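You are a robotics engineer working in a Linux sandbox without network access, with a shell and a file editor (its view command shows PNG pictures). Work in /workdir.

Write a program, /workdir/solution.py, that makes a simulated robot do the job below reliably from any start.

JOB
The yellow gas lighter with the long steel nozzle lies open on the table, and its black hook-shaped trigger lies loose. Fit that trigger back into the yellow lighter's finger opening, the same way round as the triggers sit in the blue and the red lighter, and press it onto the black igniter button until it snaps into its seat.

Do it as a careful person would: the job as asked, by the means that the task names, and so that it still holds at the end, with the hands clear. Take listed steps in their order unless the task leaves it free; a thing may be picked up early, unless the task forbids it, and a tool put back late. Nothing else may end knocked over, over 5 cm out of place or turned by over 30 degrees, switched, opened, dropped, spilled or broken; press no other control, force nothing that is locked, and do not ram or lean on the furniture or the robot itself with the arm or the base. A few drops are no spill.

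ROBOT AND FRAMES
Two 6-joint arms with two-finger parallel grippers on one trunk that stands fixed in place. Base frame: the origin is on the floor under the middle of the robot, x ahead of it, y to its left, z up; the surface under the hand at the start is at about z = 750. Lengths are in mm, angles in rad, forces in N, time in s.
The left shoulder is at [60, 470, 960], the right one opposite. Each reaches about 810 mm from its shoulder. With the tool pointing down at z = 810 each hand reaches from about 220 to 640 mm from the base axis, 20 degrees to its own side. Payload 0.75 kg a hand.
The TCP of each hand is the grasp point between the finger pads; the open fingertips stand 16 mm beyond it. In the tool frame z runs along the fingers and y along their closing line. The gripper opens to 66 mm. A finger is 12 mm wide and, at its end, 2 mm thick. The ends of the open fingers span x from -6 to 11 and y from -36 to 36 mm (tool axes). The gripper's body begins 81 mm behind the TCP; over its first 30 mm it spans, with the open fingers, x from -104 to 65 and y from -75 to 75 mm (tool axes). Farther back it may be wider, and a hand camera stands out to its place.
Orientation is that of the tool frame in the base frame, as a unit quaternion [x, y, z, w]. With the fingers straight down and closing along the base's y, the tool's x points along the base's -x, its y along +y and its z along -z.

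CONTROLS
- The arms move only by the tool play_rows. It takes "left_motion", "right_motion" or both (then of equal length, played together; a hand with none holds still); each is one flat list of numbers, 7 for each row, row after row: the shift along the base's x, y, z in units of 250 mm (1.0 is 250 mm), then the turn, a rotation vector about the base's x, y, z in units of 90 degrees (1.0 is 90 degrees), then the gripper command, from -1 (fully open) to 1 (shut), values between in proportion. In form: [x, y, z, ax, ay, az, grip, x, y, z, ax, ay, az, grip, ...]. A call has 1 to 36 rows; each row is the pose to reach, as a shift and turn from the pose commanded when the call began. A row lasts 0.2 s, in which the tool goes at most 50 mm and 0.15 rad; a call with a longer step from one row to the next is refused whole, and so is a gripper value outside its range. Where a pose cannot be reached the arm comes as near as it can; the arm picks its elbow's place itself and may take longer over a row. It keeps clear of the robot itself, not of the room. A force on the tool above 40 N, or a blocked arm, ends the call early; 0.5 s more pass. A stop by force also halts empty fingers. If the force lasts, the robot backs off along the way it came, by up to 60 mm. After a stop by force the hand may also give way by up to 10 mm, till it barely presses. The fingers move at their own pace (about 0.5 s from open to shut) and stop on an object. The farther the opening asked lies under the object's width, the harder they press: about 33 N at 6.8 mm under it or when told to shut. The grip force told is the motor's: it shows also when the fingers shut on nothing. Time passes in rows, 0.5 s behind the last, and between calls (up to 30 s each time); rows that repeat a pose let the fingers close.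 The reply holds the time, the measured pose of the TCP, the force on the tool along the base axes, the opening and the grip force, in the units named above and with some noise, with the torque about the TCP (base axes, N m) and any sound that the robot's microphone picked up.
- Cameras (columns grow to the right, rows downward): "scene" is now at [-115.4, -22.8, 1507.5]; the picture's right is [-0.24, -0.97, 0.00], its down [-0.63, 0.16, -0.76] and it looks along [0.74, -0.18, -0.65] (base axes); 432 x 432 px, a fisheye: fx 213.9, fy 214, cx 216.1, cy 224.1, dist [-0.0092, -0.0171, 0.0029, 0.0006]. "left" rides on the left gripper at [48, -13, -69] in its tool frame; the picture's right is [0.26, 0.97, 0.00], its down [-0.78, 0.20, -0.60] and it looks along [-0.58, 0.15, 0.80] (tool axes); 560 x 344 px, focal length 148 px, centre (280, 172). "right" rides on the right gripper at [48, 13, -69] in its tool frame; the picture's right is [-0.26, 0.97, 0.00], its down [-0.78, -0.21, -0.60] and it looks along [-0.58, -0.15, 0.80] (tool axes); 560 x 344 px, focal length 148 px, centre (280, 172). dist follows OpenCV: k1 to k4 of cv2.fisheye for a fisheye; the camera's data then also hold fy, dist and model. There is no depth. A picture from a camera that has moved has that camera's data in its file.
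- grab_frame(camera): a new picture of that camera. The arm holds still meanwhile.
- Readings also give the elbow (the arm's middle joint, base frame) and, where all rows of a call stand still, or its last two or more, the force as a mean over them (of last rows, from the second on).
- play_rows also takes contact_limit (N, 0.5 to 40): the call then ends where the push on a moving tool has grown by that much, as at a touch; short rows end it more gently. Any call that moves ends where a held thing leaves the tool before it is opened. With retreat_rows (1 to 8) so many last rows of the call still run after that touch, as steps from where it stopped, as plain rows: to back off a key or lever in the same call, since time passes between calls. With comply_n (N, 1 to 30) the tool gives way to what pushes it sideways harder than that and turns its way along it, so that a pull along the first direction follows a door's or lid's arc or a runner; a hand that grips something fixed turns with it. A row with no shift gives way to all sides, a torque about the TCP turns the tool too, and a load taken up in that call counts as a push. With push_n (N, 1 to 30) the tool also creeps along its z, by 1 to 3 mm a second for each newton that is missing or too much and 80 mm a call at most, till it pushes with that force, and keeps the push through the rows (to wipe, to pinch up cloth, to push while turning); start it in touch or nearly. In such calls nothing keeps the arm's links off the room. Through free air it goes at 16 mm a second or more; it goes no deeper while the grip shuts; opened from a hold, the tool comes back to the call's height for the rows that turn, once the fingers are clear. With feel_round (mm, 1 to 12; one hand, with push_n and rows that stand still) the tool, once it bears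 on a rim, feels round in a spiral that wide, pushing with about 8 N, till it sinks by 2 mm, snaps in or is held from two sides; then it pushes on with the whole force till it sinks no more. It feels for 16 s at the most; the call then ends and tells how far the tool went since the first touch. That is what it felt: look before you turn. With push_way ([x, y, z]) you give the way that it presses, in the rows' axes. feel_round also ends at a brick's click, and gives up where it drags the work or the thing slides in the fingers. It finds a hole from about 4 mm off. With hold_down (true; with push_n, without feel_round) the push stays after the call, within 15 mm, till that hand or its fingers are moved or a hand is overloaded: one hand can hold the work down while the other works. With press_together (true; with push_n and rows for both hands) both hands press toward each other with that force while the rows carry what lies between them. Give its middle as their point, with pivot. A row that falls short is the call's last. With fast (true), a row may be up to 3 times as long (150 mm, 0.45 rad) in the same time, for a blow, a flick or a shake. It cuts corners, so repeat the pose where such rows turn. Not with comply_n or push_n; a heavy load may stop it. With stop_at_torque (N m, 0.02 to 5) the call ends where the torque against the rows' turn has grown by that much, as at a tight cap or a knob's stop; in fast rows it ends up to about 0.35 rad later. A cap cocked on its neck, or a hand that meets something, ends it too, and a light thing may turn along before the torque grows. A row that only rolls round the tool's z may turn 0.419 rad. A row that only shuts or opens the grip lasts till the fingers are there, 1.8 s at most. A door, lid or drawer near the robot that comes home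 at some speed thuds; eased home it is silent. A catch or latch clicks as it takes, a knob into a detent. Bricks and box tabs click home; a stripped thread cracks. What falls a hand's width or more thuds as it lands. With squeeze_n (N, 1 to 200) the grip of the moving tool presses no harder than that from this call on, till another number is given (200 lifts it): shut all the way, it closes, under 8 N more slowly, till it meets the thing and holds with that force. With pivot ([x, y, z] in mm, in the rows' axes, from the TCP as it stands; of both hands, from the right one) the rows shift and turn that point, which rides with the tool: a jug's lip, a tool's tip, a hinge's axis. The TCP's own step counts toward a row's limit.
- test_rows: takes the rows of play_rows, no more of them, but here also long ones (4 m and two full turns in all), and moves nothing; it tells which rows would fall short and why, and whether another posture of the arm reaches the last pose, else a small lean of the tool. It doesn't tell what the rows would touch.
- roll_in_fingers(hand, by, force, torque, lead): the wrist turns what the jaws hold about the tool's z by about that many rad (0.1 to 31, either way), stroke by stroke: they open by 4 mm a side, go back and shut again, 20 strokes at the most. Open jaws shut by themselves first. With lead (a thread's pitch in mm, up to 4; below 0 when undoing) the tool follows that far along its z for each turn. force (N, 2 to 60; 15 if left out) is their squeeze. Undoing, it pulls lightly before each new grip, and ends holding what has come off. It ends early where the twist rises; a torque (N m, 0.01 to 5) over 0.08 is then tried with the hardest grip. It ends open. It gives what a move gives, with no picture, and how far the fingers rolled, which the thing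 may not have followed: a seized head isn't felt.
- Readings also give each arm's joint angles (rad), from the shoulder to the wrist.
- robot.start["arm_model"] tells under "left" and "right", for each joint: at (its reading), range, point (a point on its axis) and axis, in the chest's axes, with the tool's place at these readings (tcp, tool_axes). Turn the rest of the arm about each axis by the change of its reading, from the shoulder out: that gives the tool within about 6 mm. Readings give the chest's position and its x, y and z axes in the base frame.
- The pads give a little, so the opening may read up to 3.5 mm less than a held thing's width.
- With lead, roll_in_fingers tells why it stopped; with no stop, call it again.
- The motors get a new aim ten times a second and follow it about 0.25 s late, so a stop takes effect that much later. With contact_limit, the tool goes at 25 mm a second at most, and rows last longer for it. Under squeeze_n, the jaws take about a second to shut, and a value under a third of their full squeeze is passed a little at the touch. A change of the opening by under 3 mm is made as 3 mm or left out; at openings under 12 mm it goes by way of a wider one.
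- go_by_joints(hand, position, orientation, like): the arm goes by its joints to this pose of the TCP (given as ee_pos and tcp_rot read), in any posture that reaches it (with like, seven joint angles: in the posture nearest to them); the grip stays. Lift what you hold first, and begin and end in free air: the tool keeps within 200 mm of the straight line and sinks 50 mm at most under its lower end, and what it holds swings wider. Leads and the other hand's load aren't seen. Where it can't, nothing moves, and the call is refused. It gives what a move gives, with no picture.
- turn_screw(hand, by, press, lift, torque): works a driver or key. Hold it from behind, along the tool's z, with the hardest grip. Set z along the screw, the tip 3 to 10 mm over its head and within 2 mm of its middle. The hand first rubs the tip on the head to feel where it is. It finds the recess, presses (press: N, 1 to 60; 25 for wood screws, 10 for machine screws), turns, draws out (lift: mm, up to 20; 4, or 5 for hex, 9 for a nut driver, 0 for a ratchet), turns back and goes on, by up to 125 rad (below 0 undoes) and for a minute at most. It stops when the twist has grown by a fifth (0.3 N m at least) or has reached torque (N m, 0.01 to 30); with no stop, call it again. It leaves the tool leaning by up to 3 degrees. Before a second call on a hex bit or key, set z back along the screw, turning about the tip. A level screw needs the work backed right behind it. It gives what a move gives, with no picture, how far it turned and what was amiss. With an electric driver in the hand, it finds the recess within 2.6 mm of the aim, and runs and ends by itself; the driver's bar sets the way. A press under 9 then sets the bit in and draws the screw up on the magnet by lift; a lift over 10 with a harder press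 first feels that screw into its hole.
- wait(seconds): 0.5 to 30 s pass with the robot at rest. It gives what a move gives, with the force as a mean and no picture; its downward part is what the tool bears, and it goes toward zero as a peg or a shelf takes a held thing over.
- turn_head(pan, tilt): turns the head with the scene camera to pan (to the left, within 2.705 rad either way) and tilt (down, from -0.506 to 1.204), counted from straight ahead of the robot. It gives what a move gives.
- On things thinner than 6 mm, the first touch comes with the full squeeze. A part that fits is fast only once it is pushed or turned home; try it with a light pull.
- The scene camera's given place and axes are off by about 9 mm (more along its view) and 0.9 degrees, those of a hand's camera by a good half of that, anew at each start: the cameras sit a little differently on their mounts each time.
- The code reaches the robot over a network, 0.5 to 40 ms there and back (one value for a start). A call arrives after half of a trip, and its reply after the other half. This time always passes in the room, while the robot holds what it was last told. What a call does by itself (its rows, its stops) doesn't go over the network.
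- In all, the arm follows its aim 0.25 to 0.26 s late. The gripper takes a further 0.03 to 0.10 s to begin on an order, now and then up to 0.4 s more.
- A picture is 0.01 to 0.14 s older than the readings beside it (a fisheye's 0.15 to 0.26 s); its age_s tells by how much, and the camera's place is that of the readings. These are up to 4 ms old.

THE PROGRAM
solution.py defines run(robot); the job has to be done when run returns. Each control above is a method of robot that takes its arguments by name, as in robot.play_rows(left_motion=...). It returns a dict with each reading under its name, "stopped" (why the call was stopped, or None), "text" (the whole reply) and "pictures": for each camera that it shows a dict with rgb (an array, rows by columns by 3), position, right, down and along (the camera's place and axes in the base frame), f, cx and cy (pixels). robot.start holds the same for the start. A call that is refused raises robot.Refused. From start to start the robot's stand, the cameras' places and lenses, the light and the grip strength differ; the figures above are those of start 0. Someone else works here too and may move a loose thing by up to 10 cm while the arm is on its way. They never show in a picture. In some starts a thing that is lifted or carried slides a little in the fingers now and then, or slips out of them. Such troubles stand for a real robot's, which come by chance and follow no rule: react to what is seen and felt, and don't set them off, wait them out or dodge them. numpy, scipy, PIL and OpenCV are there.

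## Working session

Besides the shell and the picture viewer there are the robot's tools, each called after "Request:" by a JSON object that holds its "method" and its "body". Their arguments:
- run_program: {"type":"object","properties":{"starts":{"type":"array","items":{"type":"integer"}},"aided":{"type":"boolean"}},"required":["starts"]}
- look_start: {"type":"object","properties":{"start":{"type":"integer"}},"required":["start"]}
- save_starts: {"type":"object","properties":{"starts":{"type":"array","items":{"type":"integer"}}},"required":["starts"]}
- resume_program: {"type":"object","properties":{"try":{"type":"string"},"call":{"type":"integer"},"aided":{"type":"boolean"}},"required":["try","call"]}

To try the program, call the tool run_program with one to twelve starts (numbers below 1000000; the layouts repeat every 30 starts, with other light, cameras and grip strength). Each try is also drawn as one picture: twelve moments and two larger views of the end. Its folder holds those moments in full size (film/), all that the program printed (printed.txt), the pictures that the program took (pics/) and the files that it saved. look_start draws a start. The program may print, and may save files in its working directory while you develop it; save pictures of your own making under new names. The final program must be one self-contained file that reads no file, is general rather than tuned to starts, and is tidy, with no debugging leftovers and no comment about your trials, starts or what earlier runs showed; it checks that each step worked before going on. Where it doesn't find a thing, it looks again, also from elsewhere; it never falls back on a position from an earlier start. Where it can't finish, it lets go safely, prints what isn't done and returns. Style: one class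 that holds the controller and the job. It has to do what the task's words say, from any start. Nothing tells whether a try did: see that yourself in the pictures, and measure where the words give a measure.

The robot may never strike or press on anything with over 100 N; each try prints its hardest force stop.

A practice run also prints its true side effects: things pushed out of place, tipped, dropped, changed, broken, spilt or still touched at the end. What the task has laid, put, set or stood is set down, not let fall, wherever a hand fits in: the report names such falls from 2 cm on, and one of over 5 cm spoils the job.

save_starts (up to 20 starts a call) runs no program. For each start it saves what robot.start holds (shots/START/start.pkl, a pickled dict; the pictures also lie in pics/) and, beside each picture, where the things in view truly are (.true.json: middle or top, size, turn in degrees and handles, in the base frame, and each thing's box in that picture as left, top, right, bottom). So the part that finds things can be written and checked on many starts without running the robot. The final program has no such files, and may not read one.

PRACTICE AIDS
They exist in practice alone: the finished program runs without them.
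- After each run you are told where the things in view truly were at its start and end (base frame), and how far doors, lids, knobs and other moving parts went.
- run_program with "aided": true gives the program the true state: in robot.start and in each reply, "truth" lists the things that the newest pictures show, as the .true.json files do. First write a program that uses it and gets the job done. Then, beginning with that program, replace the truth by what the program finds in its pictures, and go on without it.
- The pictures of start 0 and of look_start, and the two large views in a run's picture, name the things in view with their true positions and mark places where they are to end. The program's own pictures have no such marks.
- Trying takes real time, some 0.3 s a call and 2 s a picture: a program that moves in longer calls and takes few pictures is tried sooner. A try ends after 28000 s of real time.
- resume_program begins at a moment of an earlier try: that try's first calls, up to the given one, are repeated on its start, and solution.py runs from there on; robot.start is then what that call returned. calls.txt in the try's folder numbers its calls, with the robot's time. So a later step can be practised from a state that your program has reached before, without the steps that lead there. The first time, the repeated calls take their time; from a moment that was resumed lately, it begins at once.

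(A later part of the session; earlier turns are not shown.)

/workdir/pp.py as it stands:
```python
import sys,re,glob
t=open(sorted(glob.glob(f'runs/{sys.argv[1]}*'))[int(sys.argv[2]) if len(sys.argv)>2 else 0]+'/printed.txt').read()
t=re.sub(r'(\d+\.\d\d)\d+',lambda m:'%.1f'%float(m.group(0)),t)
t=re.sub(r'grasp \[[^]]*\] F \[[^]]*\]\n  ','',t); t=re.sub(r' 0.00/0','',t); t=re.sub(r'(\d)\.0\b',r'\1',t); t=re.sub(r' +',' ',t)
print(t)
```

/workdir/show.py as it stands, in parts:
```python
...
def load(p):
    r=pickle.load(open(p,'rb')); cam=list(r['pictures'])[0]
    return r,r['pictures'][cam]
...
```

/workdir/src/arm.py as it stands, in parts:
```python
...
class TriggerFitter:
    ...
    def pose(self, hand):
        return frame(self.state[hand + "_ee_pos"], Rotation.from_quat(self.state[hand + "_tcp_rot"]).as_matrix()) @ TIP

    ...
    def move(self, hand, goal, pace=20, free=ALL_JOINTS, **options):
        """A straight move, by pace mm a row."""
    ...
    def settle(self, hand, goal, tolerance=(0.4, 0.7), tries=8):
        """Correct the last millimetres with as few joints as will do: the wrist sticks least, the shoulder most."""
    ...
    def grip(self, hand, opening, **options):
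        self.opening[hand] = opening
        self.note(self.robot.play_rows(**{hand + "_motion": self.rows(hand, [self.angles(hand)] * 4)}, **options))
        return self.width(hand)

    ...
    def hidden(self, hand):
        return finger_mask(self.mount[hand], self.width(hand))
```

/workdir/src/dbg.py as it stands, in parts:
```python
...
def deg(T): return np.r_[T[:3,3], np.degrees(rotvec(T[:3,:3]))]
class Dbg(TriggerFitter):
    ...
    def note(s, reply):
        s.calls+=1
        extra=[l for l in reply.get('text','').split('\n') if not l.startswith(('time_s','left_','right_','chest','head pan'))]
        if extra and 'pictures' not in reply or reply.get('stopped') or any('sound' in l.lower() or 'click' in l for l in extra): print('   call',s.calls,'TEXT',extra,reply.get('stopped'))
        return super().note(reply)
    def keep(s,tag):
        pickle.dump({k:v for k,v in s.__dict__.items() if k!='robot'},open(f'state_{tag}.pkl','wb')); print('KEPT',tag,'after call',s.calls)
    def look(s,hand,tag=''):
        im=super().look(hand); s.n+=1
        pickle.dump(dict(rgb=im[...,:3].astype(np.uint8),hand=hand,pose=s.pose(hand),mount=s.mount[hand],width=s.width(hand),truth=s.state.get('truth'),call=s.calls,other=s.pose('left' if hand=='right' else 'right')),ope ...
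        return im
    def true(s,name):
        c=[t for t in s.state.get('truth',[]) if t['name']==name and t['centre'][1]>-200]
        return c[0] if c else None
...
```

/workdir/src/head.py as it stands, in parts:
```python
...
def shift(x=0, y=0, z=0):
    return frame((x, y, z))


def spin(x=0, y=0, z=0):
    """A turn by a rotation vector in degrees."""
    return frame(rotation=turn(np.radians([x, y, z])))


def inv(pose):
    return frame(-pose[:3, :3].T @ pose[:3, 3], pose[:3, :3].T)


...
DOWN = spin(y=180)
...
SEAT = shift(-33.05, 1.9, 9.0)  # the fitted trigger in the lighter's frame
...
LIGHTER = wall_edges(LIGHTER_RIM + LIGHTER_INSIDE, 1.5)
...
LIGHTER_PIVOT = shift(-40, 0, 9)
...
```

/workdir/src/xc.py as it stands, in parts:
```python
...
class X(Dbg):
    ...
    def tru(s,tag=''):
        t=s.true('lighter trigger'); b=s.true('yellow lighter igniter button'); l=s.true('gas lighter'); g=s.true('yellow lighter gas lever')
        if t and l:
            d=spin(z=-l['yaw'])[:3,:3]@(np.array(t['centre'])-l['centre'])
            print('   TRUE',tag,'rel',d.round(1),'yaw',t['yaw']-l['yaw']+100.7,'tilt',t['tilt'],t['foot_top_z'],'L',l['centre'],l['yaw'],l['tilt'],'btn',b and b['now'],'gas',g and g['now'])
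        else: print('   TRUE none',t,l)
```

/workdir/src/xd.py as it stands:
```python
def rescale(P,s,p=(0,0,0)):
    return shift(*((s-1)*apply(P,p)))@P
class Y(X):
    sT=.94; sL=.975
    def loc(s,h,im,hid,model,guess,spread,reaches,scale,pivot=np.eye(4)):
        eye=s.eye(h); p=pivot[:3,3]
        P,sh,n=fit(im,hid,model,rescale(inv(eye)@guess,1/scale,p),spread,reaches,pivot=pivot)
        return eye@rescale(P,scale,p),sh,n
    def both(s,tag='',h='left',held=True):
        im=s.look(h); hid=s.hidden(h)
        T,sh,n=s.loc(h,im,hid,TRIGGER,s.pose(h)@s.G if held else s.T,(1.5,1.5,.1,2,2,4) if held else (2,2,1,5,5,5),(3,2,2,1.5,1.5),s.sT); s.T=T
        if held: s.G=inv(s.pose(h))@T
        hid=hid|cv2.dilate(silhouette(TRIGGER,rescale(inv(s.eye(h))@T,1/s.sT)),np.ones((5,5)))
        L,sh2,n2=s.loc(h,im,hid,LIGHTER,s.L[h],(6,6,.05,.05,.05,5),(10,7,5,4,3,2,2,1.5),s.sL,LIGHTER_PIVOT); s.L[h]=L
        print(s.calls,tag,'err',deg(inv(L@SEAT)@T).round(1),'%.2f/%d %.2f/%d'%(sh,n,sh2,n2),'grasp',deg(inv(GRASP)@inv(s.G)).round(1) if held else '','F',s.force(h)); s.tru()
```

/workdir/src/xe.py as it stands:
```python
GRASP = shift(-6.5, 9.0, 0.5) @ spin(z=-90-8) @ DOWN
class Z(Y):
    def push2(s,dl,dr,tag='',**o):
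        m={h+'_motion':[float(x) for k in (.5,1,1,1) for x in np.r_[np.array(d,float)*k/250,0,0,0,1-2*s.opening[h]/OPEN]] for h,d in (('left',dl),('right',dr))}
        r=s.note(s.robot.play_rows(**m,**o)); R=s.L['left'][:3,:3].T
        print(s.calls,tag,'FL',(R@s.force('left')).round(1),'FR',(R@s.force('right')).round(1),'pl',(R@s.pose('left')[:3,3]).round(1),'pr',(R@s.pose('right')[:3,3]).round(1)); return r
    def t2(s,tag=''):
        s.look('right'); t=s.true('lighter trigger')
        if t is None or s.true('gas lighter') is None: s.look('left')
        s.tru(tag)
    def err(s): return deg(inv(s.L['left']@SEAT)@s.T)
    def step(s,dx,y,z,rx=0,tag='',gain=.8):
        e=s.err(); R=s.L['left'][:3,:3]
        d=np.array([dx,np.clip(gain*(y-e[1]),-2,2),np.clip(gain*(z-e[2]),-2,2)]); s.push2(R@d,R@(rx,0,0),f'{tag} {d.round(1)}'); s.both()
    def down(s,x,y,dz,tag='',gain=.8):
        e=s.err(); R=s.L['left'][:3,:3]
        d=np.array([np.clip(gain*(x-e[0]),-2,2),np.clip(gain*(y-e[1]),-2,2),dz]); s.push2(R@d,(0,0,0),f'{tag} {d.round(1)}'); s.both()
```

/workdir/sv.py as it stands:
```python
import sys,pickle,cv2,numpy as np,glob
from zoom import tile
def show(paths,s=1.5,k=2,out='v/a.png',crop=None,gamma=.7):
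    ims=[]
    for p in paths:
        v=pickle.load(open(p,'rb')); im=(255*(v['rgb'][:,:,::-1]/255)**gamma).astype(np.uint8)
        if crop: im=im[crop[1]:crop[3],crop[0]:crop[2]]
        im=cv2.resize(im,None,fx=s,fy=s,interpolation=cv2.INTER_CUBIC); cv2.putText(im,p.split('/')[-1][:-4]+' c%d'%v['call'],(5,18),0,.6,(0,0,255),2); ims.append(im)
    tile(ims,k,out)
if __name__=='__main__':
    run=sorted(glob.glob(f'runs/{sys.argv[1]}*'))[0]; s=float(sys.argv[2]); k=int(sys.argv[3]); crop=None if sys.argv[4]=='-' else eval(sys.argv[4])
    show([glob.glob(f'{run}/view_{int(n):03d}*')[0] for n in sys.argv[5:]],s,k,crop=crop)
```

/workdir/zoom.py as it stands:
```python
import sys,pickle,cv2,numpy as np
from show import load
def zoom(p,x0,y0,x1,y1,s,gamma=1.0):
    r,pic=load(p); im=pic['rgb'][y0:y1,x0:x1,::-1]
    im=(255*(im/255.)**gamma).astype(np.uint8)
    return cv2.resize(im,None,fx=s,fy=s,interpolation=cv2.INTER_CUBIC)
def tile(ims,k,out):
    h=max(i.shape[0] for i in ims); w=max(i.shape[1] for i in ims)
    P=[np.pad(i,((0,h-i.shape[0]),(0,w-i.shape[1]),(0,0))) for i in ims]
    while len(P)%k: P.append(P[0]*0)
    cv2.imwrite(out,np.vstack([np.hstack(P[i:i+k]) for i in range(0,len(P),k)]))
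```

Request:
{"method": "resume_program", "body": {"try": "030_start0", "call": 145, "aided": true}}

```text
start 0: the program ran to its end; ended at 161 s after 49 calls; force stops 0; side effects: lighter was pushed out of place; lighter is still touched; lighter trigger is still touched; picture: runs/034_start0/film.png
truly, at the start (base frame, mm): yellow lighter igniter button middle [277.0, 111.0, 759.0], slid to -0.0 (shut 0.0, open 4.0); lighter trigger middle [385.0, 13.0, 754.0], turned -90.0 degrees; ignition wire middle [305.0, 108.0, 761.0]; gas lighter middle [331.0, 105.0, 757.0], turned 0.0 degrees; gas hose middle [298.0, 105.0, 756.0]; yellow lighter gas lever middle [266.0, 101.0, 761.0], slid to -0.0 (shut 0.0, open 4.0); tape roll middle [572.0, 345.0, 763.0], turned -70.0 degrees; lighter cover middle [548.0, 184.0, 755.0], turned 58.0 degrees; small screwdriver middle [575.0, -7.0, 758.0], turned 51.0 degrees; tweezers middle [505.0, 476.0, 754.0], turned -8.0 degrees; lighter cover middle [525.0, -243.0, 764.0], turned 3.0 degrees; lighter trigger middle [548.0, -239.0, 759.0], turned -90.0 degrees; gas lighter middle [581.0, -240.0, 757.0], turned 3.0 degrees; pliers middle [498.0, 562.0, 758.0], turned -22.0 degrees; tape tile middle [635.0, 425.0, 751.0], turned -82.0 degrees; lighter collar middle [640.0, -16.0, 759.0], turned -174.0 degrees
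truly, at the end (base frame, mm): lighter trigger middle [312.0, 97.0, 758.0], turned -173.0 degrees; gas lighter middle [322.0, 66.0, 757.0], turned -70.0 degrees; small screwdriver middle [575.0, -7.0, 758.0], turned 51.0 degrees; nozzle insulator middle [537.0, 45.0, 754.0], turned -62.0 degrees; lighter cover middle [548.0, 184.0, 755.0], turned 58.0 degrees; lighter cover middle [525.0, -243.0, 764.0], turned 3.0 degrees; lace mat middle [600.0, 100.0, 750.0], its own corners [[476.0, 273.0, 750.0], [476.0, -73.0, 750.0], [724.0, -74.0, 750.0], [724.0, 273.0, 750.0]], 100% lying open; lighter cover middle [535.0, -317.0, 764.0], turned -4.0 degrees; tape roll middle [572.0, 345.0, 763.0], turned -70.0 degrees; tweezers middle [505.0, 476.0, 754.0], turned -8.0 degrees
truly, parts that move: yellow lighter igniter button slides from 0 (shut) to 4 (open) mm: -0 at the start, -0 to -0 on the way, -0 at the end; yellow lighter gas lever slides from 0 (shut) to 4 (open) mm: -0 at the start, -0 to -0 on the way, -0 at the end
t 4 [754.0, 765.0] L [321.0, 67.0, 757.0] -70.0 1 btn None gas None
36  [-0.7 -0.1 -2. ] FL [1.9 0.9 9.5] FR [ 0.7 -0.4  2.4] pl [  9.6 341.7 759.7] pr [158.5 319.1 754.3]
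37  err [ 1.6 -1.1 -1.   0.8 -1.1  0.7] 0.00/0 0.66/33 grasp [ 1.6 -0.6 -0.5  0.7  0.5 -0. ] F [ 1.5 -1.5  9.5]
   TRUE  rel [-31.3   1.8   2. ] yaw -1.2999999999999972 tilt 7 [753.0, 765.0] L [321.0, 67.0, 757.0] -70.0 1 btn None gas None
38  [-0.5  0.1 -2. ] FL [ 4.7  1.7 12.5] FR [0.4 1.3 1.8] pl [  9.7 341.6 758.6] pr [158.6 319.2 754.2]
39  err [ 1.8 -1.2 -1.9  0.7 -1.3  0.8] 0.00/0 0.83/40 grasp [ 1.6 -0.6 -0.5  0.7  0.5 -0. ] F [ 3.2 -3.8 12.5]
   TRUE  rel [-31.3   1.8   2. ] yaw -1.2999999999999972 tilt 9 [751.0, 766.0] L [321.0, 67.0, 757.0] -70.0 1 btn None gas None
40  [-0.6  0.2 -2. ] FL [ 5.8  1.  15.3] FR [0.7 0.8 1.2] pl [  9.3 341.8 758.4] pr [158.2 319.4 754.2]
41  err [ 2.  -1.3 -2.2  0.8 -1.5  0.8] 0.00/0 0.81/39 grasp [ 1.6 -0.6 -0.5  0.7  0.5 -0. ] F [ 3.  -5.1 15.3]
   TRUE  rel [-31.3   1.8   1. ] yaw -2.299999999999997 tilt 11 [751.0, 766.0] L [321.0, 67.0, 757.0] -70.0 1 btn None gas None
42  [-0.8  0.3 -2. ] FL [ 3.  -0.3 18.3] FR [0.8 1.5 1.3] pl [  8.3 342.1 758.3] pr [157.2 320.4 754.1]
43  err [ 2.  -1.5 -2.3  0.9 -1.5  0.9] 0.00/0 0.72/36 grasp [ 1.6 -0.6 -0.5  0.7  0.5 -0. ] F [ 0.7 -2.9 18.3]
   TRUE  rel [-31.3   1.8   1. ] yaw -2.299999999999997 tilt 11 [751.0, 766.0] L [321.0, 67.0, 757.0] -70.0 1 btn None gas None
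44  [-0.8  0.4 -2. ] FL [ 5.5 -1.  19.8] FR [ 0.4  2.6 -0. ] pl [  8.9 342.4 758.3] pr [157.7 320.2 754. ]
45  err [ 2.1 -1.4 -2.3  0.9 -1.9  0.9] 0.00/0 0.74/35 grasp [ 1.6 -0.6 -0.5  0.7  0.5 -0. ] F [ 1.  -5.5 19.8]
   TRUE  rel [-31.6   0.9   1. ] yaw -2.299999999999997 tilt 11 [751.0, 766.0] L [322.0, 67.0, 757.0] -70.0 2 btn None gas None
46  [-0.8  0.4 -2. ] FL [ 1.4 -1.8 23. ] FR [0.9 0.8 1. ] pl [  8.9 342.6 758.1] pr [157.8 320.3 753.8]
47  err [ 2.1 -1.4 -2.5  1.  -2.1  1.1] 0.00/0 0.82/37 grasp [ 1.6 -0.6 -0.5  0.7  0.5 -0. ] F [-1.2 -2.  23. ]
   TRUE  rel [-32.2   2.1   1. ] yaw -2.299999999999997 tilt 12 [750.0, 766.0] L [322.0, 66.0, 757.0] -70.0 2 btn None gas None
48  [-0.9  0.3 -2. ] FL [ 1.3 -2.5 22. ] FR [0.8 0.9 1.9] pl [  7.  342.6 756.2] pr [156.4 321.1 753.7]
49  err [ 1.8 -2.1 -4.4  1.  -2.1  1.1] 0.00/0 0.79/34 grasp [ 1.6 -0.6 -0.5  0.7  0.5 -0. ] F [-1.9 -2.1 22. ]
   TRUE  rel [-32.6   1.2   1. ] yaw -2.299999999999997 tilt 17 [748.0, 767.0] L [322.0, 66.0, 757.0] -70.0 2 btn None gas None
KEPT b after call 49
```

```bash
cd /workdir; python3 pp.py 034 | head -36
```

```text
1 err [ 6.2 -1. 0.5 0.6 -0.5 0.2] 0.78/38 TRUE rel [-26.8 2.3 3. ] yaw -1.3 tilt 2 [755, 764] L [321, 67, 757] -70 0 btn None gas None
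3 err [ 5.8 -1.2 9.1 0. 0. 1.1] 0.75/73 TRUE rel [-28.1 1.7 11. ] yaw -0.3 tilt 2 [764, 773] L [321, 67, 757] -70 0 btn -0 gas None
12 True err [ 1.1 -1.3 6.8 0.3 0.6 0.9] 0.70/63 TRUE rel [-32.2 2.1 9. ] yaw -0.3 tilt 2 [761, 771] L [321, 67, 757] -70 0 btn None gas None
13 True err [ 1.2 -1.1 6.8 0.3 0.6 1. ] 0.72/63 TRUE rel [-32.2 2.1 9. ] yaw -0.3 tilt 2 [761, 771] L [321, 67, 757] -70 1 btn None gas None
KEPT top after call 13
14 [-0.1 0.1 -2. ] FL [ 4.9 1.1 -0.9] FR [ 0.6 -0.3 2.5] pl [ 6.3 341.2 767.7] pr [155.6 320.3 754.8]
15 err [ 1.5 -0.9 6.9 0.3 0.6 1. ] 0.75/64 TRUE rel [-32.2 2.1 9. ] yaw -0.3 tilt 2 [761, 771] L [321, 67, 757] -70 1 btn None gas None
16 [-0.4 -0.1 -2. ] FL [0.7 0.2 0.3] FR [-0.1 -0.5 1.8] pl [ 7.6 341.3 767.8] pr [156.3 319.9 754.8]
17 err [ 2.4 -0.6 7. 0.3 0.3 1. ] 0.80/65 TRUE rel [-30.9 2.7 9. ] yaw -0.3 tilt 2 [762, 771] L [321, 67, 757] -70 1 btn None gas None
18 [-1.1 -0.3 -2. ] FL [6.7 2.1 0.9] FR [ 1.6 -0.3 2.3] pl [ 8.6 341.3 767.1] pr [156.5 319.6 754.8]
19 err [ 3. -0.5 6.4 0.3 -0.1 1. ] 0.74/55 TRUE rel [-30.9 2.7 8. ] yaw -0.3 tilt 2 [761, 770] L [321, 67, 757] -70 1 btn None gas None
20 [-1.6 -0.4 -2. ] FL [8.3 3.3 0.7] FR [ 0.2 -0.7 3.1] pl [ 7.4 341.2 765.4] pr [156.5 319.6 754.7]
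21 err [ 1.8 -0.8 4.7 0.3 -0.1 0.8] 0.81/58 TRUE rel [-32.2 2.1 7. ] yaw -0.3 tilt 2 [759, 768] L [321, 67, 757] -70 1 btn None gas None
22 [-0.6 -0.2 -2. ] FL [7.9 2.4 1. ] FR [ 0.8 -0.3 2.2] pl [ 8. 340.9 764.4] pr [157.4 319.2 754.7]
23 err [ 1.2 -1.1 3.7 0.4 -0.2 1. ] 0.71/51 TRUE rel [-32.2 2.1 6. ] yaw -0.3 tilt 2 [758, 767] L [321, 67, 757] -70 1 btn None gas None
24 [-0.2 0.1 -2. ] FL [6.4 2.6 2. ] FR [ 1.4 -0.9 2.9] pl [ 7.1 341. 763.5] pr [156.6 319.6 754.6]
25 err [ 1.3 -1. 2.8 0.4 -0.3 0.8] 0.69/46 TRUE rel [-32.2 2.1 5. ] yaw -0.3 tilt 2 [757, 767] L [321, 67, 757] -70 1 btn None gas None
26 [-0.2 0. -2. ] FL [3.7 0.9 3.1] FR [ 1.3 -0. 2.6] pl [ 7.9 341.1 763.2] pr [157.2 319.3 754.5]
27 err [ 1.1 -1.1 2.5 0.5 -0.3 0.8] 0.64/43 TRUE rel [-32.2 2.1 5. ] yaw -0.3 tilt 2 [757, 766] L [321, 67, 757] -70 1 btn None gas None
28 [-0.1 0.1 -2. ] FL [1. 0.3 4.7] FR [ 0.7 -1. 2.6] pl [ 8.3 341.5 762.8] pr [157.6 319.2 754.4]
29 err [ 1.6 -1.1 2.1 0.4 -0.6 0.8] 0.72/48 TRUE rel [-32.2 2.1 4. ] yaw -0.3 tilt 2 [757, 766] L [321, 67, 757] -70 1 btn None gas None
30 [-0.4 0.1 -2. ] FL [5.1 1.4 6.9] FR [ 0.5 -0.5 3.5] pl [ 8.4 341.3 762.2] pr [157.4 319.5 754.4]
31 err [ 1.8 -1. 1.5 0.5 -0.7 0.8] 0.80/49 TRUE rel [-32.2 2.1 4. ] yaw -0.3 tilt 2 [756, 765] L [321, 67, 757] -70 1 btn None gas None
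32 [-0.7 0. -2. ] FL [ 1.5 -0.1 8.8] FR [ 0.4 -1. 2. ] pl [ 9. 341.4 761.8] pr [157.9 319.2 754.3]
33 err [ 1.9 -0.9 1.1 0.6 -0.8 0.8] 0.77/46 TRUE rel [-31.3 1.8 4. ] yaw -0.3 tilt 1 [756, 765] L [321, 67, 757] -70 1 btn None gas None
34 [-0.7 -0. -2. ] FL [3.1 0.3 8.8] FR [ 0.1 -1.3 2.7] pl [ 9.2 341.5 760.5] pr [158. 319.3 754.3]
35 err [ 1.9 -0.9 -0.2 0.8 -1.1 0.7] 0.83/45 TRUE rel [-31.3 1.8 3. ] yaw -1.3 tilt 4 [754, 765] L [321, 67, 757] -70 1 btn None gas None
36 [-0.7 -0.1 -2. ] FL [1.9 0.9 9.5] FR [ 0.7 -0.4 2.4] pl [ 9.6 341.7 759.7] pr [158.5 319.1 754.3]
37 err [ 1.6 -1.1 -1. 0.8 -1.1 0.7] 0.66/33 TRUE rel [-31.3 1.8 2. ] yaw -1.3 tilt 7 [753, 765] L [321, 67, 757] -70 1 btn None gas None
38 [-0.5 0.1 -2. ] FL [ 4.7 1.7 12.5] FR [0.4 1.3 1.8] pl [ 9.7 341.6 758.6] pr [158.6 319.2 754.2]
39 err [ 1.8 -1.2 -1.9 0.7 -1.3 0.8] 0.83/40 TRUE rel [-31.3 1.8 2. ] yaw -1.3 tilt 9 [751, 766] L [321, 67, 757] -70 1 btn None gas None
40 [-0.6 0.2 -2. ] FL [ 5.8 1. 15.3] FR [0.7 0.8 1.2] pl [ 9.3 341.8 758.4] pr [158.2 319.4 754.2]
41 err [ 2. -1.3 -2.2 0.8 -1.5 0.8] 0.81/39 TRUE rel [-31.3 1.8 1. ] yaw -2.3 tilt 11 [751, 766] L [321, 67, 757] -70 1 btn None gas None
42 [-0.8 0.3 -2. ] FL [ 3. -0.3 18.3] FR [0.8 1.5 1.3] pl [ 8.3 342.1 758.3] pr [157.2 320.4 754.1]
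43 err [ 2. -1.5 -2.3 0.9 -1.5 0.9] 0.72/36 TRUE rel [-31.3 1.8 1. ] yaw -2.3 tilt 11 [751, 766] L [321, 67, 757] -70 1 btn None gas None
44 [-0.8 0.4 -2. ] FL [ 5.5 -1. 19.8] FR [ 0.4 2.6 -0. ] pl [ 8.9 342.4 758.3] pr [157.7 320.2 754. ]
```

```bash
cd /workdir; python3 - <<'EOF'
import json,glob,pickle,collections
S=collections.Counter()
for f in glob.glob('shots/*/pics/*.true.json'):
    d=json.load(open(f)); d=d if isinstance(d,list) else d.get('things',d)
    for t in d:
        if t['name'] in('lighter trigger','gas lighter') or (t['name']=='lighter cover' and t['centre'][1]<-200): S[(t['name'],tuple(t['centre']),tuple(t['size']),t['yaw'],t['tilt'])]+=1
for k in sorted(S): print(k,S[k])
EOF
ls pics | head -30; cat runs/010_start0/printed.txt | head -5; grep -l "blue" src/*.py *.py
```

```text
('gas lighter', (331.0, 105.0, 757.0), (270.0, 44.0, 15.0), 0.0, 0) 15
('gas lighter', (381.0, 5.0, 757.0), (270.0, 44.0, 15.0), 0.0, 0) 24
('gas lighter', (381.0, 55.0, 757.0), (270.0, 44.0, 15.0), 0.0, 0) 27
('gas lighter', (381.0, 105.0, 757.0), (270.0, 44.0, 15.0), 0.0, 0) 24
('gas lighter', (581.0, -240.0, 757.0), (270.0, 44.0, 15.0), 3.0, 0) 15
('gas lighter', (631.0, -340.0, 757.0), (270.0, 44.0, 15.0), 3.0, 0) 24
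('gas lighter', (631.0, -290.0, 757.0), (270.0, 44.0, 15.0), 3.0, 0) 27
('gas lighter', (631.0, -240.0, 757.0), (270.0, 44.0, 15.0), 3.0, 0) 21
('gas lighter', (641.0, -420.0, 757.0), (270.0, 44.0, 15.0), -4.0, 0) 18
('gas lighter', (641.0, -370.0, 757.0), (270.0, 44.0, 15.0), -4.0, 0) 12
('gas lighter', (642.0, -420.0, 757.0), (270.0, 44.0, 15.0), -4.0, 0) 3
('gas lighter', (642.0, -370.0, 757.0), (270.0, 44.0, 15.0), -4.0, 0) 6
('gas lighter', (642.0, -320.0, 757.0), (270.0, 44.0, 15.0), -4.0, 0) 9
('lighter cover', (525.0, -243.0, 764.0), (157.0, 44.0, 9.0), 3.0, 0) 15
('lighter cover', (535.0, -317.0, 764.0), (157.0, 44.0, 9.0), -4.0, 0) 6
('lighter cover', (575.0, -343.0, 764.0), (157.0, 44.0, 9.0), 3.0, 0) 24
('lighter cover', (575.0, -293.0, 764.0), (157.0, 44.0, 9.0), 3.0, 0) 27
('lighter cover', (575.0, -243.0, 764.0), (157.0, 44.0, 9.0), 3.0, 0) 24
('lighter cover', (585.0, -417.0, 764.0), (157.0, 44.0, 9.0), -4.0, 0) 21
('lighter cover', (585.0, -416.0, 764.0), (157.0, 44.0, 9.0), -4.0, 0) 3
('lighter cover', (585.0, -367.0, 764.0), (157.0, 44.0, 9.0), -4.0, 0) 15
('lighter cover', (585.0, -366.0, 764.0), (157.0, 44.0, 9.0), -4.0, 0) 9
('lighter cover', (585.0, -317.0, 764.0), (157.0, 44.0, 9.0), -4.0, 0) 9
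('lighter cover', (585.0, -316.0, 764.0), (157.0, 44.0, 9.0), -4.0, 0) 6
('lighter trigger', (385.0, 13.0, 754.0), (28.0, 45.0, 8.0), -90.0, 0) 15
('lighter trigger', (435.0, -87.0, 754.0), (28.0, 45.0, 8.0), -90.0, 0) 24
('lighter trigger', (435.0, -37.0, 754.0), (28.0, 45.0, 8.0), -90.0, 0) 27
('lighter trigger', (435.0, 13.0, 754.0), (28.0, 45.0, 8.0), -90.0, 0) 24
('lighter trigger', (548.0, -239.0, 759.0), (28.0, 44.0, 8.0), -90.0, 0) 12
('lighter trigger', (598.0, -339.0, 759.0), (28.0, 44.0, 8.0), -90.0, 0) 24
('lighter trigger', (598.0, -289.0, 759.0), (28.0, 44.0, 8.0), -90.0, 0) 21
('lighter trigger', (598.0, -239.0, 759.0), (28.0, 44.0, 8.0), -90.0, 0) 15
('lighter trigger', (608.0, -415.0, 759.0), (29.0, 43.0, 8.0), -90.0, 0) 12
('lighter trigger', (608.0, -365.0, 759.0), (29.0, 43.0, 8.0), -90.0, 0) 6
   searched
   lighter left [329.69 110.13 759.57   2.19  -2.07  -1.32] ([331.0, 105.0, 757.0], 0.0, 0)
   trigger [384.92  19.27 749.08   1.79  -1.79  10.76] in hand [  -4.57   13.95 -105.8     1.31    1.87   10.42] ([385.0, 13.0, 754.0], -90.0, 0)
   trigger [387.    18.92 751.18   3.12  -1.95  10.87] in hand [  0.49   5.11 -35.87   0.84  -0.04   0.4 ] ([385.0, 13.0, 754.0], -90.0, 0)
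  8 up20 True left [401.03   8.39 769.61] err [ 0.04 -0.02 -0.41] [0.2  0.02 0.04] F [-17.1  25.6   2.2] w 22.4 lead [ 1.2 12.6 -1.2 -0.4  0.5  0.7]
src/head.py
solution.py
```

```bash
cd /workdir/src; cat > x19.py <<'EOF'
def run(robot):
    c=Z(robot,'/workdir/runs/033_start0/state_a.pkl'); h='left'; r='right'; c.calls=0; c.verbose=False
    R=c.L[h][:3,:3]
    for k in range(12):
        rep=c.push2(R@(-3,.3,-.6),R@(3,0.3,0)); c.both()
        if rep['stopped']: break
    c.keep('b')
EOF
cd ..; ./mk.sh head.py arm.py dbg.py xc.py xd.py xe.py x19.py
```

```text
(no output)
```

Request:
{"method": "resume_program", "body": {"try": "033_start0", "call": 160, "aided": true}}

```text
start 0: the program ran to its end; ended at 150 s after 20 calls; force stops 1, the hardest at 40 N; side effects: lighter was pushed out of place; lighter is still touched; lighter trigger is still touched; picture: runs/035_start0/film.png
truly, at the start (base frame, mm): yellow lighter igniter button middle [277.0, 111.0, 759.0], slid to -0.0 (shut 0.0, open 4.0); lighter trigger middle [385.0, 13.0, 754.0], turned -90.0 degrees; ignition wire middle [305.0, 108.0, 761.0]; gas lighter middle [331.0, 105.0, 757.0], turned 0.0 degrees; gas hose middle [298.0, 105.0, 756.0]; yellow lighter gas lever middle [266.0, 101.0, 761.0], slid to -0.0 (shut 0.0, open 4.0); tape roll middle [572.0, 345.0, 763.0], turned -70.0 degrees; lighter cover middle [548.0, 184.0, 755.0], turned 58.0 degrees; small screwdriver middle [575.0, -7.0, 758.0], turned 51.0 degrees; tweezers middle [505.0, 476.0, 754.0], turned -8.0 degrees; lighter cover middle [525.0, -243.0, 764.0], turned 3.0 degrees; lighter trigger middle [548.0, -239.0, 759.0], turned -90.0 degrees; gas lighter middle [581.0, -240.0, 757.0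], turned 3.0 degrees; pliers middle [498.0, 562.0, 758.0], turned -22.0 degrees; tape tile middle [635.0, 425.0, 751.0], turned -82.0 degrees; lighter collar middle [640.0, -16.0, 759.0], turned -174.0 degrees
truly, at the end (base frame, mm): lighter trigger middle [303.0, 102.0, 769.0], turned -170.0 degrees; gas lighter middle [312.0, 70.0, 763.0], turned -70.0 degrees; small screwdriver middle [575.0, -7.0, 758.0], turned 51.0 degrees; nozzle insulator middle [537.0, 45.0, 754.0], turned -62.0 degrees; lighter cover middle [548.0, 184.0, 755.0], turned 58.0 degrees; lighter cover middle [525.0, -243.0, 764.0], turned 3.0 degrees; lace mat middle [600.0, 100.0, 750.0], its own corners [[476.0, 273.0, 750.0], [476.0, -73.0, 750.0], [724.0, -74.0, 750.0], [724.0, 273.0, 750.0]], 100% lying open; lighter cover middle [535.0, -317.0, 764.0], turned -4.0 degrees; tape roll middle [572.0, 345.0, 763.0], turned -70.0 degrees
truly, parts that move: yellow lighter igniter button slides from 0 (shut) to 4 (open) mm: -0 at the start, -0 to -0 on the way, -0 at the end; yellow lighter gas lever slides from 0 (shut) to 4 (open) mm: -0 at the start, -0 to -0 on the way, -0 at the end
 [-33.5   1.5   3. ] yaw -1.2999999999999972 tilt 2 [757.0, 767.0] L [316.0, 70.0, 759.0] -70.0 2 btn None gas None
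11  FL [33.8  1.6 -6.7] FR [-25.8  17.3   0.4] pl [ -0.4 336.9 764.3] pr [150.5 315.7 755.4]
12  err [-1.2 -0.9  3.8  0.9 -2.4  0.1] 0.00/0 0.76/64 grasp [ 1.6 -0.6 -0.5  0.7  0.5 -0. ] F [ 13.1 -31.2  -6.7]
   TRUE  rel [-33.5   1.5   3. ] yaw -1.2999999999999972 tilt 3 [758.0, 769.0] L [315.0, 70.0, 760.0] -70.0 2 btn None gas None
13  FL [35.1  1.7 -5.6] FR [-27.3  18.    1.4] pl [ -0.6 336.3 765.9] pr [150.5 314.2 756.2]
14  err [-2.  -0.5  5.5  0.9 -2.9  0.5] 0.00/0 0.75/63 grasp [ 1.6 -0.6 -0.5  0.7  0.5 -0. ] F [ 13.7 -32.4  -5.6]
   TRUE  rel [-34.4   1.9   4. ] yaw -1.2999999999999972 tilt 3 [760.0, 770.0] L [315.0, 70.0, 761.0] -70.0 2 btn None gas None
   call 15 TEXT ["left joints allow a turn about the tool's z of: [1.047, -4.887]", "right joints allow a turn about the tool's z of: [4.712, -1.396]", 'heard: click'] None
15  FL [36.3  1.2 -6.9] FR [-30.   17.   -0.1] pl [ -4.  335.9 766.2] pr [150.  314.3 756.4]
16  err [-4.4 -0.3  5.8  1.1 -3.2  0.4] 0.00/0 0.76/67 grasp [ 1.6 -0.6 -0.5  0.7  0.5 -0. ] F [ 13.5 -33.7  -6.9]
   TRUE  rel [-36.3   2.6   3. ] yaw -0.29999999999999716 tilt 4 [760.0, 771.0] L [314.0, 69.0, 762.0] -70.0 2 btn None gas None
17  FL [39.2  1.2 -5.1] FR [-32.   17.9  -0.5] pl [ -3.7 335.8 768. ] pr [150.3 313.8 757.2]
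18  err [-5.1  0.7  7.7  1.1 -3.8  0.3] 0.00/0 0.73/66 grasp [ 1.6 -0.6 -0.5  0.7  0.5 -0. ] F [ 14.5 -36.4  -5.1]
   TRUE  rel [-36.3   2.6   4. ] yaw -0.29999999999999716 tilt 5 [761.0, 773.0] L [314.0, 69.0, 763.0] -70.0 2 btn None gas None
   call 19 TEXT ["left joints allow a turn about the tool's z of: [1.047, -4.887]", "right joints allow a turn about the tool's z of: [4.712, -1.396]", 'stops so far: 1, the hardest at 40 N', 'stopped in row 3 (left hand): the force on the tool passed its limit at 40 N (the readings are from after the stop); the commanded pose is now the measured one'] stopped in row 3 (left hand): the force on the tool passed its limit at 40 N (the readings are from after the stop); the commanded pose is now the measured one
19  FL [ 0.7 -0.6 -0.7] FR [ 1.2 -9.8  0.9] pl [ -2.  334.9 769.2] pr [148.  311.9 758. ]
20  err [-1.4  1.5  8.9  1.1 -4.6  0.9] 0.00/0 0.73/58 grasp [ 1.6 -0.6 -0.5  0.7  0.5 -0. ] F [-0.3 -0.8 -0.7]
   TRUE  rel [-33.1   2.5   6. ] yaw 0.7000000000000028 tilt 7 [762.0, 775.0] L [312.0, 70.0, 763.0] -70.0 2 btn None gas None
KEPT b after call 20
```

```bash
cd /workdir/src; cat > x20.py <<'EOF'
def run(robot):
    c=Z(robot,'/workdir/runs/032_start0/state_rel.pkl'); h='left'; r='right'; c.calls=0; c.verbose=False
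    c.T=c.L[h]@SEAT@shift(2.5,-2,0)@spin(-5,0,-5)
    im=c.look(h); c.L[h],sh,n=c.loc(h,im,c.hidden(h),LIGHTER,c.L[h],(6,6,.05,.05,.05,5),(10,7,5,4,3,2,2,1.5),c.sL,LIGHTER_PIVOT); print(sh,n)
    c.T=c.L[h]@SEAT@shift(2.5,-2,0)@spin(-5,0,-5)
    c.both(held=False); c.both(held=False)
    P=lambda z: c.L[h]@SEAT@shift(-2,-10,z)@spin(z=-90)@DOWN
    c.grip(h,0); print(c.settle(h,P(10))); c.look(h); c.tru(); print(c.settle(h,P(7.5))); c.look(h); c.tru()
    c.keep('top'); R=c.L[h][:3,:3]
    for k in range(14):
        e=deg(inv(c.L[h]@SEAT)@c.pose(h))[:3]; d=np.r_[np.clip(.7*(np.array([-2,-10])-e[:2]),-2,2),-3]
        rep=c.push2(R@d,(0,0,0),str(e.round(1))); c.look(h); c.tru()
        if rep['stopped']: break
    c.keep('b')
    for k in range(3):
        rep=c.push2((0,0,14),(0,0,0)); c.look(h); c.tru()
EOF
cd ..; ./mk.sh head.py arm.py dbg.py xc.py xd.py xe.py x20.py
```

```text
(no output)
```

Request:
{"method": "resume_program", "body": {"try": "032_start0", "call": 189, "aided": true}}

```text
start 0: the program ran to its end; ended at 193 s after 50 calls; force stops 0; side effects: lighter was pushed out of place; lighter is still touched; picture: runs/036_start0/film.png
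truly, at the start (base frame, mm): yellow lighter igniter button middle [277.0, 111.0, 759.0], slid to -0.0 (shut 0.0, open 4.0); lighter trigger middle [385.0, 13.0, 754.0], turned -90.0 degrees; ignition wire middle [305.0, 108.0, 761.0]; gas lighter middle [331.0, 105.0, 757.0], turned 0.0 degrees; gas hose middle [298.0, 105.0, 756.0]; yellow lighter gas lever middle [266.0, 101.0, 761.0], slid to -0.0 (shut 0.0, open 4.0); tape roll middle [572.0, 345.0, 763.0], turned -70.0 degrees; lighter cover middle [548.0, 184.0, 755.0], turned 58.0 degrees; small screwdriver middle [575.0, -7.0, 758.0], turned 51.0 degrees; tweezers middle [505.0, 476.0, 754.0], turned -8.0 degrees; lighter cover middle [525.0, -243.0, 764.0], turned 3.0 degrees; lighter trigger middle [548.0, -239.0, 759.0], turned -90.0 degrees; gas lighter middle [581.0, -240.0, 757.0], turned 3.0 degrees; pliers middle [498.0, 562.0, 758.0], turned -22.0 degrees; tape tile middle [635.0, 425.0, 751.0], turned -82.0 degrees; lighter collar middle [640.0, -16.0, 759.0], turned -174.0 degrees
truly, at the end (base frame, mm): yellow lighter igniter button middle [306.0, 121.0, 759.0], slid to -0.0 (shut 0.0, open 4.0); yellow lighter gas lever middle [293.0, 128.0, 761.0], slid to -0.0 (shut 0.0, open 4.0); gas lighter middle [319.0, 68.0, 757.0], turned -70.0 degrees; yellow lighter flame lever middle [277.0, 133.0, 760.0], turned to 0.0 degrees (shut -14.0, open 14.0); lighter trigger middle [309.0, 98.0, 759.0], turned -178.0 degrees; gas hose middle [307.0, 100.0, 756.0]; ignition wire middle [312.0, 94.0, 757.0]; small screwdriver middle [575.0, -7.0, 758.0], turned 51.0 degrees; nozzle insulator middle [537.0, 45.0, 754.0], turned -62.0 degrees; lighter cover middle [548.0, 184.0, 755.0], turned 58.0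 degrees; lighter cover middle [525.0, -243.0, 764.0], turned 3.0 degrees; lace mat middle [600.0, 100.0, 750.0], its own corners [[476.0, 273.0, 750.0], [476.0, -73.0, 750.0], [724.0, -74.0, 750.0], [724.0, 273.0, 750.0]], 100% lying open; lighter cover middle [535.0, -317.0, 764.0], turned -4.0 degrees; tape roll middle [572.0, 345.0, 763.0], turned -70.0 degrees; tweezers middle [505.0, 476.0, 754.0], turned -8.0 degrees
truly, parts that move: yellow lighter igniter button slides from 0 (shut) to 4 (open) mm: -0 at the start, -0 to 0.7 on the way, -0 at the end; yellow lighter gas lever slides from 0 (shut) to 4 (open) mm: -0 at the start, -0 to -0 on the way, -0 at the end; yellow lighter flame lever turns from -14 (shut) to 14 (open) degrees: 0 at the start, 0 to 0 on the way, 0 at the end
[8.6 1.  8.8] FR [-0.5 -0.6  1.6] pl [ 10.2 319.8 764. ] pr [155.6 318.7 754.1]
   TRUE  rel [-31.6   0.9   3. ] yaw -7.299999999999997 tilt 5 [753.0, 766.0] L [320.0, 67.0, 757.0] -70.0 1 btn -0.0 gas -0.0
31 [ 0.2 -9.8  4.1] FL [ 9.4  1.3 12.8] FR [0.1 1.1 2. ] pl [ 10.5 319.9 763.9] pr [155.7 318.7 754.1]
   TRUE  rel [-30.7   0.5   3. ] yaw -7.299999999999997 tilt 5 [753.0, 766.0] L [320.0, 67.0, 757.0] -70.0 1 btn -0.0 gas -0.0
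33 [ 0.5 -9.7  4. ] FL [ 9.   0.5 14.1] FR [-0.3 -0.2  1.3] pl [ 10.7 320.  763.8] pr [156.  318.9 754.1]
   TRUE  rel [-30.3   1.5   3. ] yaw -7.299999999999997 tilt 5 [754.0, 766.0] L [320.0, 67.0, 757.0] -70.0 1 btn -0.0 gas -0.0
35 [ 0.7 -9.6  3.9] FL [ 8.   0.8 17.1] FR [-0.1  0.1  0.8] pl [ 10.5 320.  763.2] pr [156.1 319.  754.1]
   TRUE  rel [-30.3   1.5   2. ] yaw -7.299999999999997 tilt 3 [754.0, 764.0] L [320.0, 67.0, 757.0] -70.0 1 btn -0.0 gas -0.0
37 [ 0.4 -9.6  3.3] FL [ 6.1 -0.  20.3] FR [0.4 0.4 1.2] pl [ 10.6 320.1 763.2] pr [156.1 319.  754.3]
   TRUE  rel [-30.3   1.5   2. ] yaw -7.299999999999997 tilt 3 [754.0, 764.0] L [320.0, 67.0, 757.0] -70.0 1 btn -0.0 gas -0.0
39 [ 0.6 -9.4  3.3] FL [ 8.6  0.2 21.6] FR [0.8 0.8 2.1] pl [ 10.7 320.3 763.2] pr [156.3 319.1 754.4]
   TRUE  rel [-30.3   1.5   2. ] yaw -7.299999999999997 tilt 3 [754.0, 764.0] L [320.0, 67.0, 757.0] -70.0 1 btn -0.0 gas -0.0
41 [ 0.7 -9.3  3.3] FL [ 7.4  1.2 26.1] FR [ 0.9 -0.1  1.9] pl [ 10.8 320.4 763.2] pr [156.4 319.2 754.4]
   TRUE  rel [-31.3   1.8   2. ] yaw -7.299999999999997 tilt 3 [754.0, 764.0] L [320.0, 66.0, 757.0] -70.0 1 btn -0.0 gas -0.0
43 [ 0.8 -9.2  3.3] FL [ 9.2  1.5 27.9] FR [ 0.6 -0.5  2.7] pl [ 10.9 320.6 763.1] pr [156.5 319.2 754.4]
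   TRUE  rel [-31.3   1.8   2. ] yaw -7.299999999999997 tilt 3 [754.0, 764.0] L [320.0, 66.0, 757.0] -70.0 1 btn -0.0 gas -0.0
KEPT b after call 44
45  FL [13.4  3.2  6.9] FR [-1.7 -0.3  1.5] pl [  7.3 319.8 763.5] pr [154.  318.1 754.7]
   TRUE  rel [-32.6   1.2   2. ] yaw -7.299999999999997 tilt 1 [755.0, 763.0] L [319.0, 68.0, 757.0] -70.0 1 btn 0.7 gas -0.0
47  FL [ 9.7  2.3 -3.5] FR [-0.9  0.5  1.4] pl [ -5.4 317.6 762.2] pr [153.8 317.9 754.7]
   TRUE  rel [-30.7   0.5   2. ] yaw -7.299999999999997 tilt 1 [755.0, 763.0] L [319.0, 69.0, 757.0] -70.0 1 btn -0.0 gas -0.0
49  FL [ 7.7  1.9 -9.1] FR [-1.7  0.4  1. ] pl [-10.4 316.9 769.1] pr [153.9 318.  754.7]
   TRUE  rel [-31.6   0.9   2. ] yaw -7.299999999999997 tilt 1 [755.0, 763.0] L [319.0, 68.0, 757.0] -70.0 1 btn -0.0 gas -0.0
```

```bash
cd /workdir; python3 pp.py 036 | head -26
```

```text
0.4 71
2 err [ 0.4 -1.4 2.2 -7.5 2.2 -6. ] 0.76/125 0.57/81 grasp F [ -0.6 0.5 -10.2]
 TRUE rel [-31.6 0.9 2. ] yaw -6.3 tilt 6 [753, 765] L [319, 68, 757] -70 1 btn -0 gas -0
3 err [ 0.6 -1.1 2.8 -7. 0.9 -5.7] 0.77/125 0.59/85 grasp F [ -0.6 0.5 -10.2]
 TRUE rel [-31.6 0.9 2. ] yaw -6.3 tilt 6 [753, 765] L [319, 68, 757] -70 1 btn -0 gas -0
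True
 TRUE rel [-31.6 0.9 2. ] yaw -6.3 tilt 6 [753, 765] L [319, 68, 757] -70 1 btn -0 gas -0
True
 TRUE rel [-31.6 0.9 2. ] yaw -6.3 tilt 6 [753, 765] L [319, 68, 757] -70 1 btn -0 gas -0
KEPT top after call 16
17 [-2.2 -9.8 7.3] FL [ 5.6 2.3 -3.4] FR [-0.7 0.5 1.1] pl [ 8.8 319.3 767.4] pr [154.9 318.3 754.3]
 TRUE rel [-31.6 0.9 2. ] yaw -6.3 tilt 6 [753, 765] L [319, 68, 757] -70 1 btn -0 gas -0
19 [ -1.2 -10.2 7.6] FL [ 9.3 3.2 -2.3] FR [-0.5 -0.6 0.2] pl [ 11.3 319.7 767.6] pr [154.9 318.3 754.3]
 TRUE rel [-31.6 0.9 2. ] yaw -6.3 tilt 6 [753, 765] L [319, 68, 757] -70 1 btn -0 gas -0
21 [ 1.2 -9.9 7.7] FL [11.7 3.1 -1.3] FR [-0.8 -0.2 1. ] pl [ 10.8 319.5 766.3] pr [155. 318.2 754.3]
 TRUE rel [-31.6 0.9 2. ] yaw -6.3 tilt 7 [753, 765] L [319, 68, 757] -70 1 btn -0 gas -0
23 [ 0.7 -10.1 6.4] FL [10.6 2.5 -0.2] FR [-1.1 1. 0.7] pl [ 9.2 319.4 764.4] pr [155. 318.3 754.2]
 TRUE rel [-31.3 1.8 3. ] yaw -7.3 tilt 6 [753, 766] L [319, 68, 757] -70 1 btn -0 gas -0
25 [ -0.8 -10.2 4.5] FL [11.5 3.5 3. ] FR [-0.6 -0.4 1. ] pl [ 9.6 319.5 764.2] pr [155.1 318.4 754.2]
 TRUE rel [-31.3 1.8 3. ] yaw -7.3 tilt 5 [753, 766] L [319, 67, 757] -70 1 btn -0 gas -0
27 [ -0.4 -10.1 4.3] FL [10. 2.2 6. ] FR [-0.2 -0.7 1.1] pl [ 9.9 319.5 764.2] pr [155.2 318.4 754.2]
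 TRUE rel [-31.3 1.8 3. ] yaw -7.3 tilt 5 [753, 766] L [319, 67, 757] -70 1 btn -0 gas -0
29 [ -0.2 -10. 4.3] FL [8.6 1. 8.8] FR [-0.5 -0.6 1.6] pl [ 10.2 319.8 764. ] pr [155.6 318.7 754.1]
 TRUE rel [-31.6 0.9 3. ] yaw -7.3 tilt 5 [753, 766] L [320, 67, 757] -70 1 btn -0 gas -0
31 [ 0.2 -9.8 4.1] FL [ 9.4 1.3 12.8] FR [0.1 1.1 2. ] pl [ 10.5 319.9 763.9] pr [155.7 318.7 754.1]
 TRUE rel [-30.7 0.5 3. ] yaw -7.3 tilt 5 [753, 766] L [320, 67, 757] -70 1 btn -0 gas -0
```

```bash
cd /workdir; grep -n -i -E "TEXT|heard" runs/036_start0/printed.txt; cat runs/036_start0/calls.txt | tail -8;  rm -f v/a.png; python3 - <<'EOF'
import glob
from sv import show
v=sorted(glob.glob('runs/036_start0/view*left*'))
show([v[0],v[-4],v[-2],v[-1]],4,2,crop=(200,90,400,230))
EOF
```

```text
232 189.3 s play_rows
233 189.4 s grab_frame
234 190.7 s play_rows
235 190.7 s grab_frame
236 192.1 s play_rows
237 192.1 s grab_frame
238 193.4 s play_rows
239 193.4 s grab_frame
```

View /workdir/v/a.png

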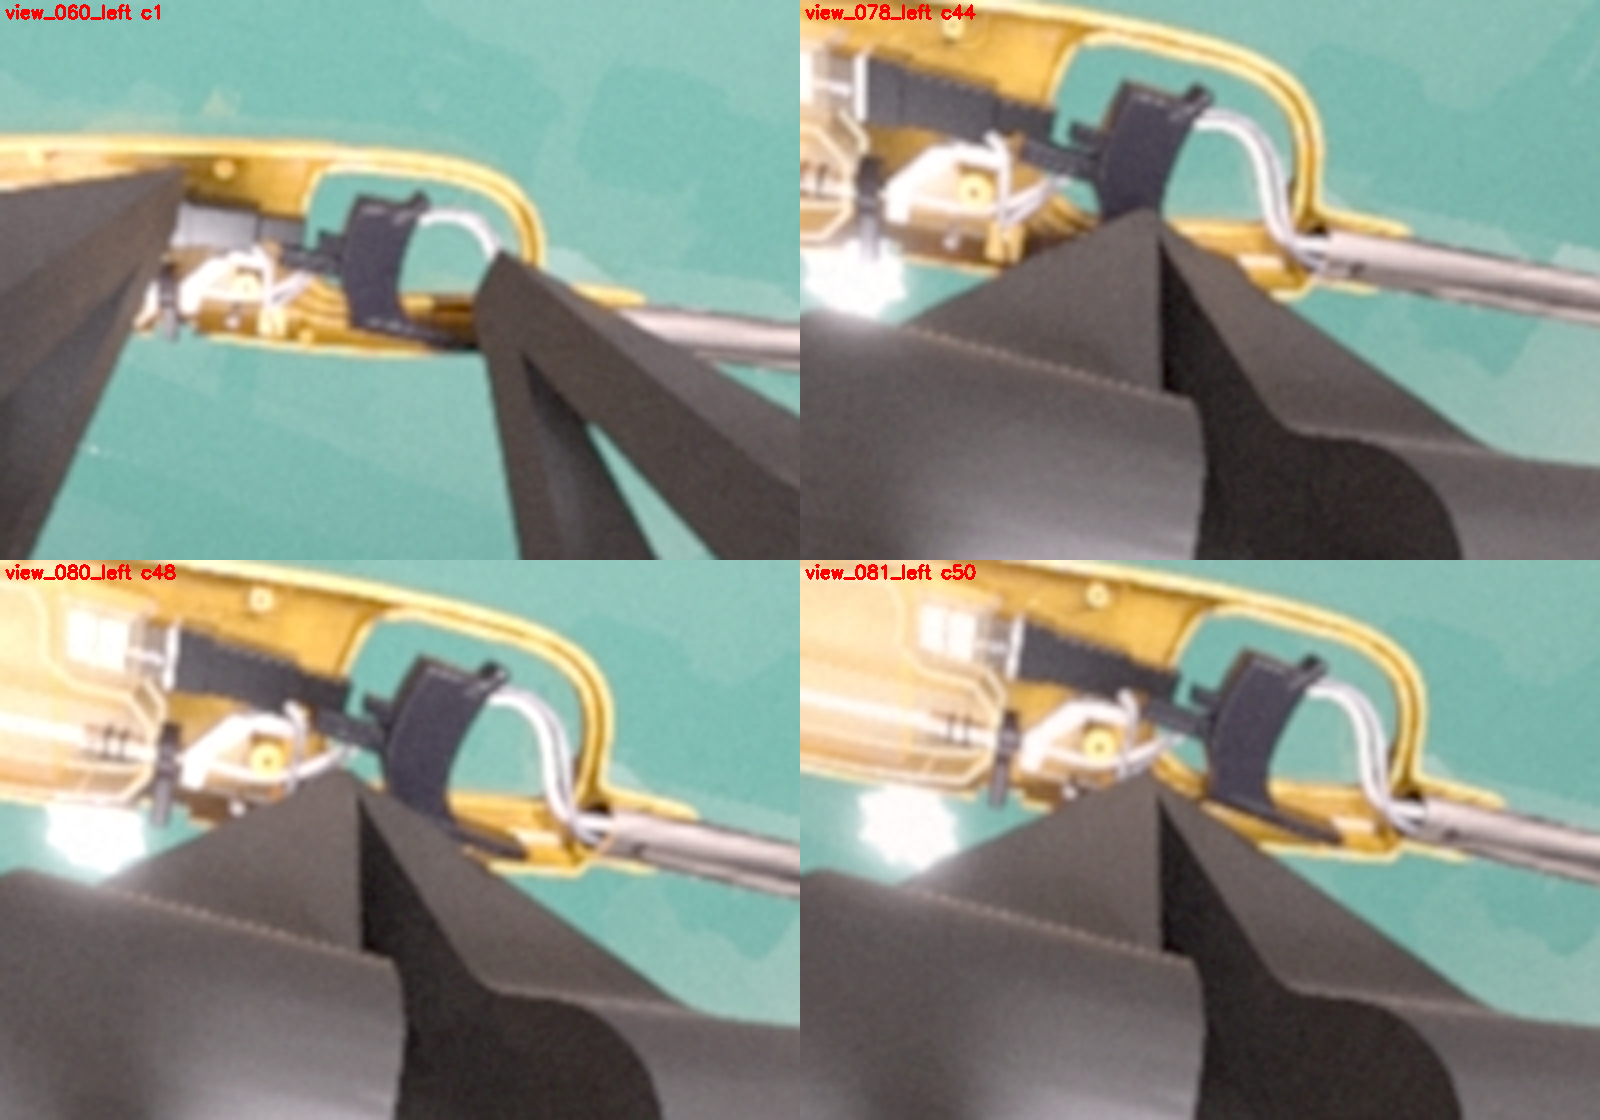

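```bash
cd /workdir/src; python3 - <<'EOF'
s=open('dbg.py').read()
a=s.index("        extra=[l for"); b=s.index("        return super().note(reply)")
s=s[:a]+"""        extra=[l for l in reply.get('text','').split('\\n') if l.strip() and not l.startswith(('time_s','left_','right_','chest','head pan','left joints allow','right joints allow','stops so far'))]
        if extra and not reply.get('pictures') or any('heard' in l for l in extra): print('   call',s.calls,'TEXT',extra,{k:v for k,v in reply.items() if 'hear' in k or 'sound' in k})
"""+s[b:]
open('dbg.py','w').write(s)
EOF
cat > x21.py <<'EOF'
def run(robot):
    c=Z(robot,'/workdir/runs/036_start0/state_top.pkl'); h='left'; r='right'; c.calls=0; c.verbose=False
    R=c.L[h][:3,:3]
    for k in range(14):
        e=deg(inv(c.L[h]@SEAT)@c.pose(h))[:3]; d=np.r_[np.clip(.7*(np.array([-2,-10])-e[:2]),-2,2),-3]
        rep=c.push2(R@d,(0,0,0),str(e.round(1))); c.look(h)
    print(rep['text'])
    for k in range(3):
        rep=c.push2((0,0,14),(0,0,0)); c.look(h); c.tru()
    c.lead[h]*=0
    c.T=c.L[h]@SEAT@shift(1,-1,0)@spin(0,0,-6)
    c.opening[h]=26; c.move(h,c.T@shift(z=15)@GRASP); c.settle(h,c.T@shift(z=15)@GRASP); c.both(held=False); c.both(held=False)
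    c.keep('in')
    c.settle(h,c.T@shift(z=6)@GRASP); c.settle(h,c.T@shift(z=1)@GRASP); c.look(h); c.tru()
    print(c.grip(h,0)); c.look(h); c.tru()
    for k in range(6): c.push2((0,0,4),(0,0,0)); c.look(h); c.tru()
EOF
cd ..; ./mk.sh head.py arm.py dbg.py xc.py xd.py xe.py x21.py
```

```text
(no output)
```

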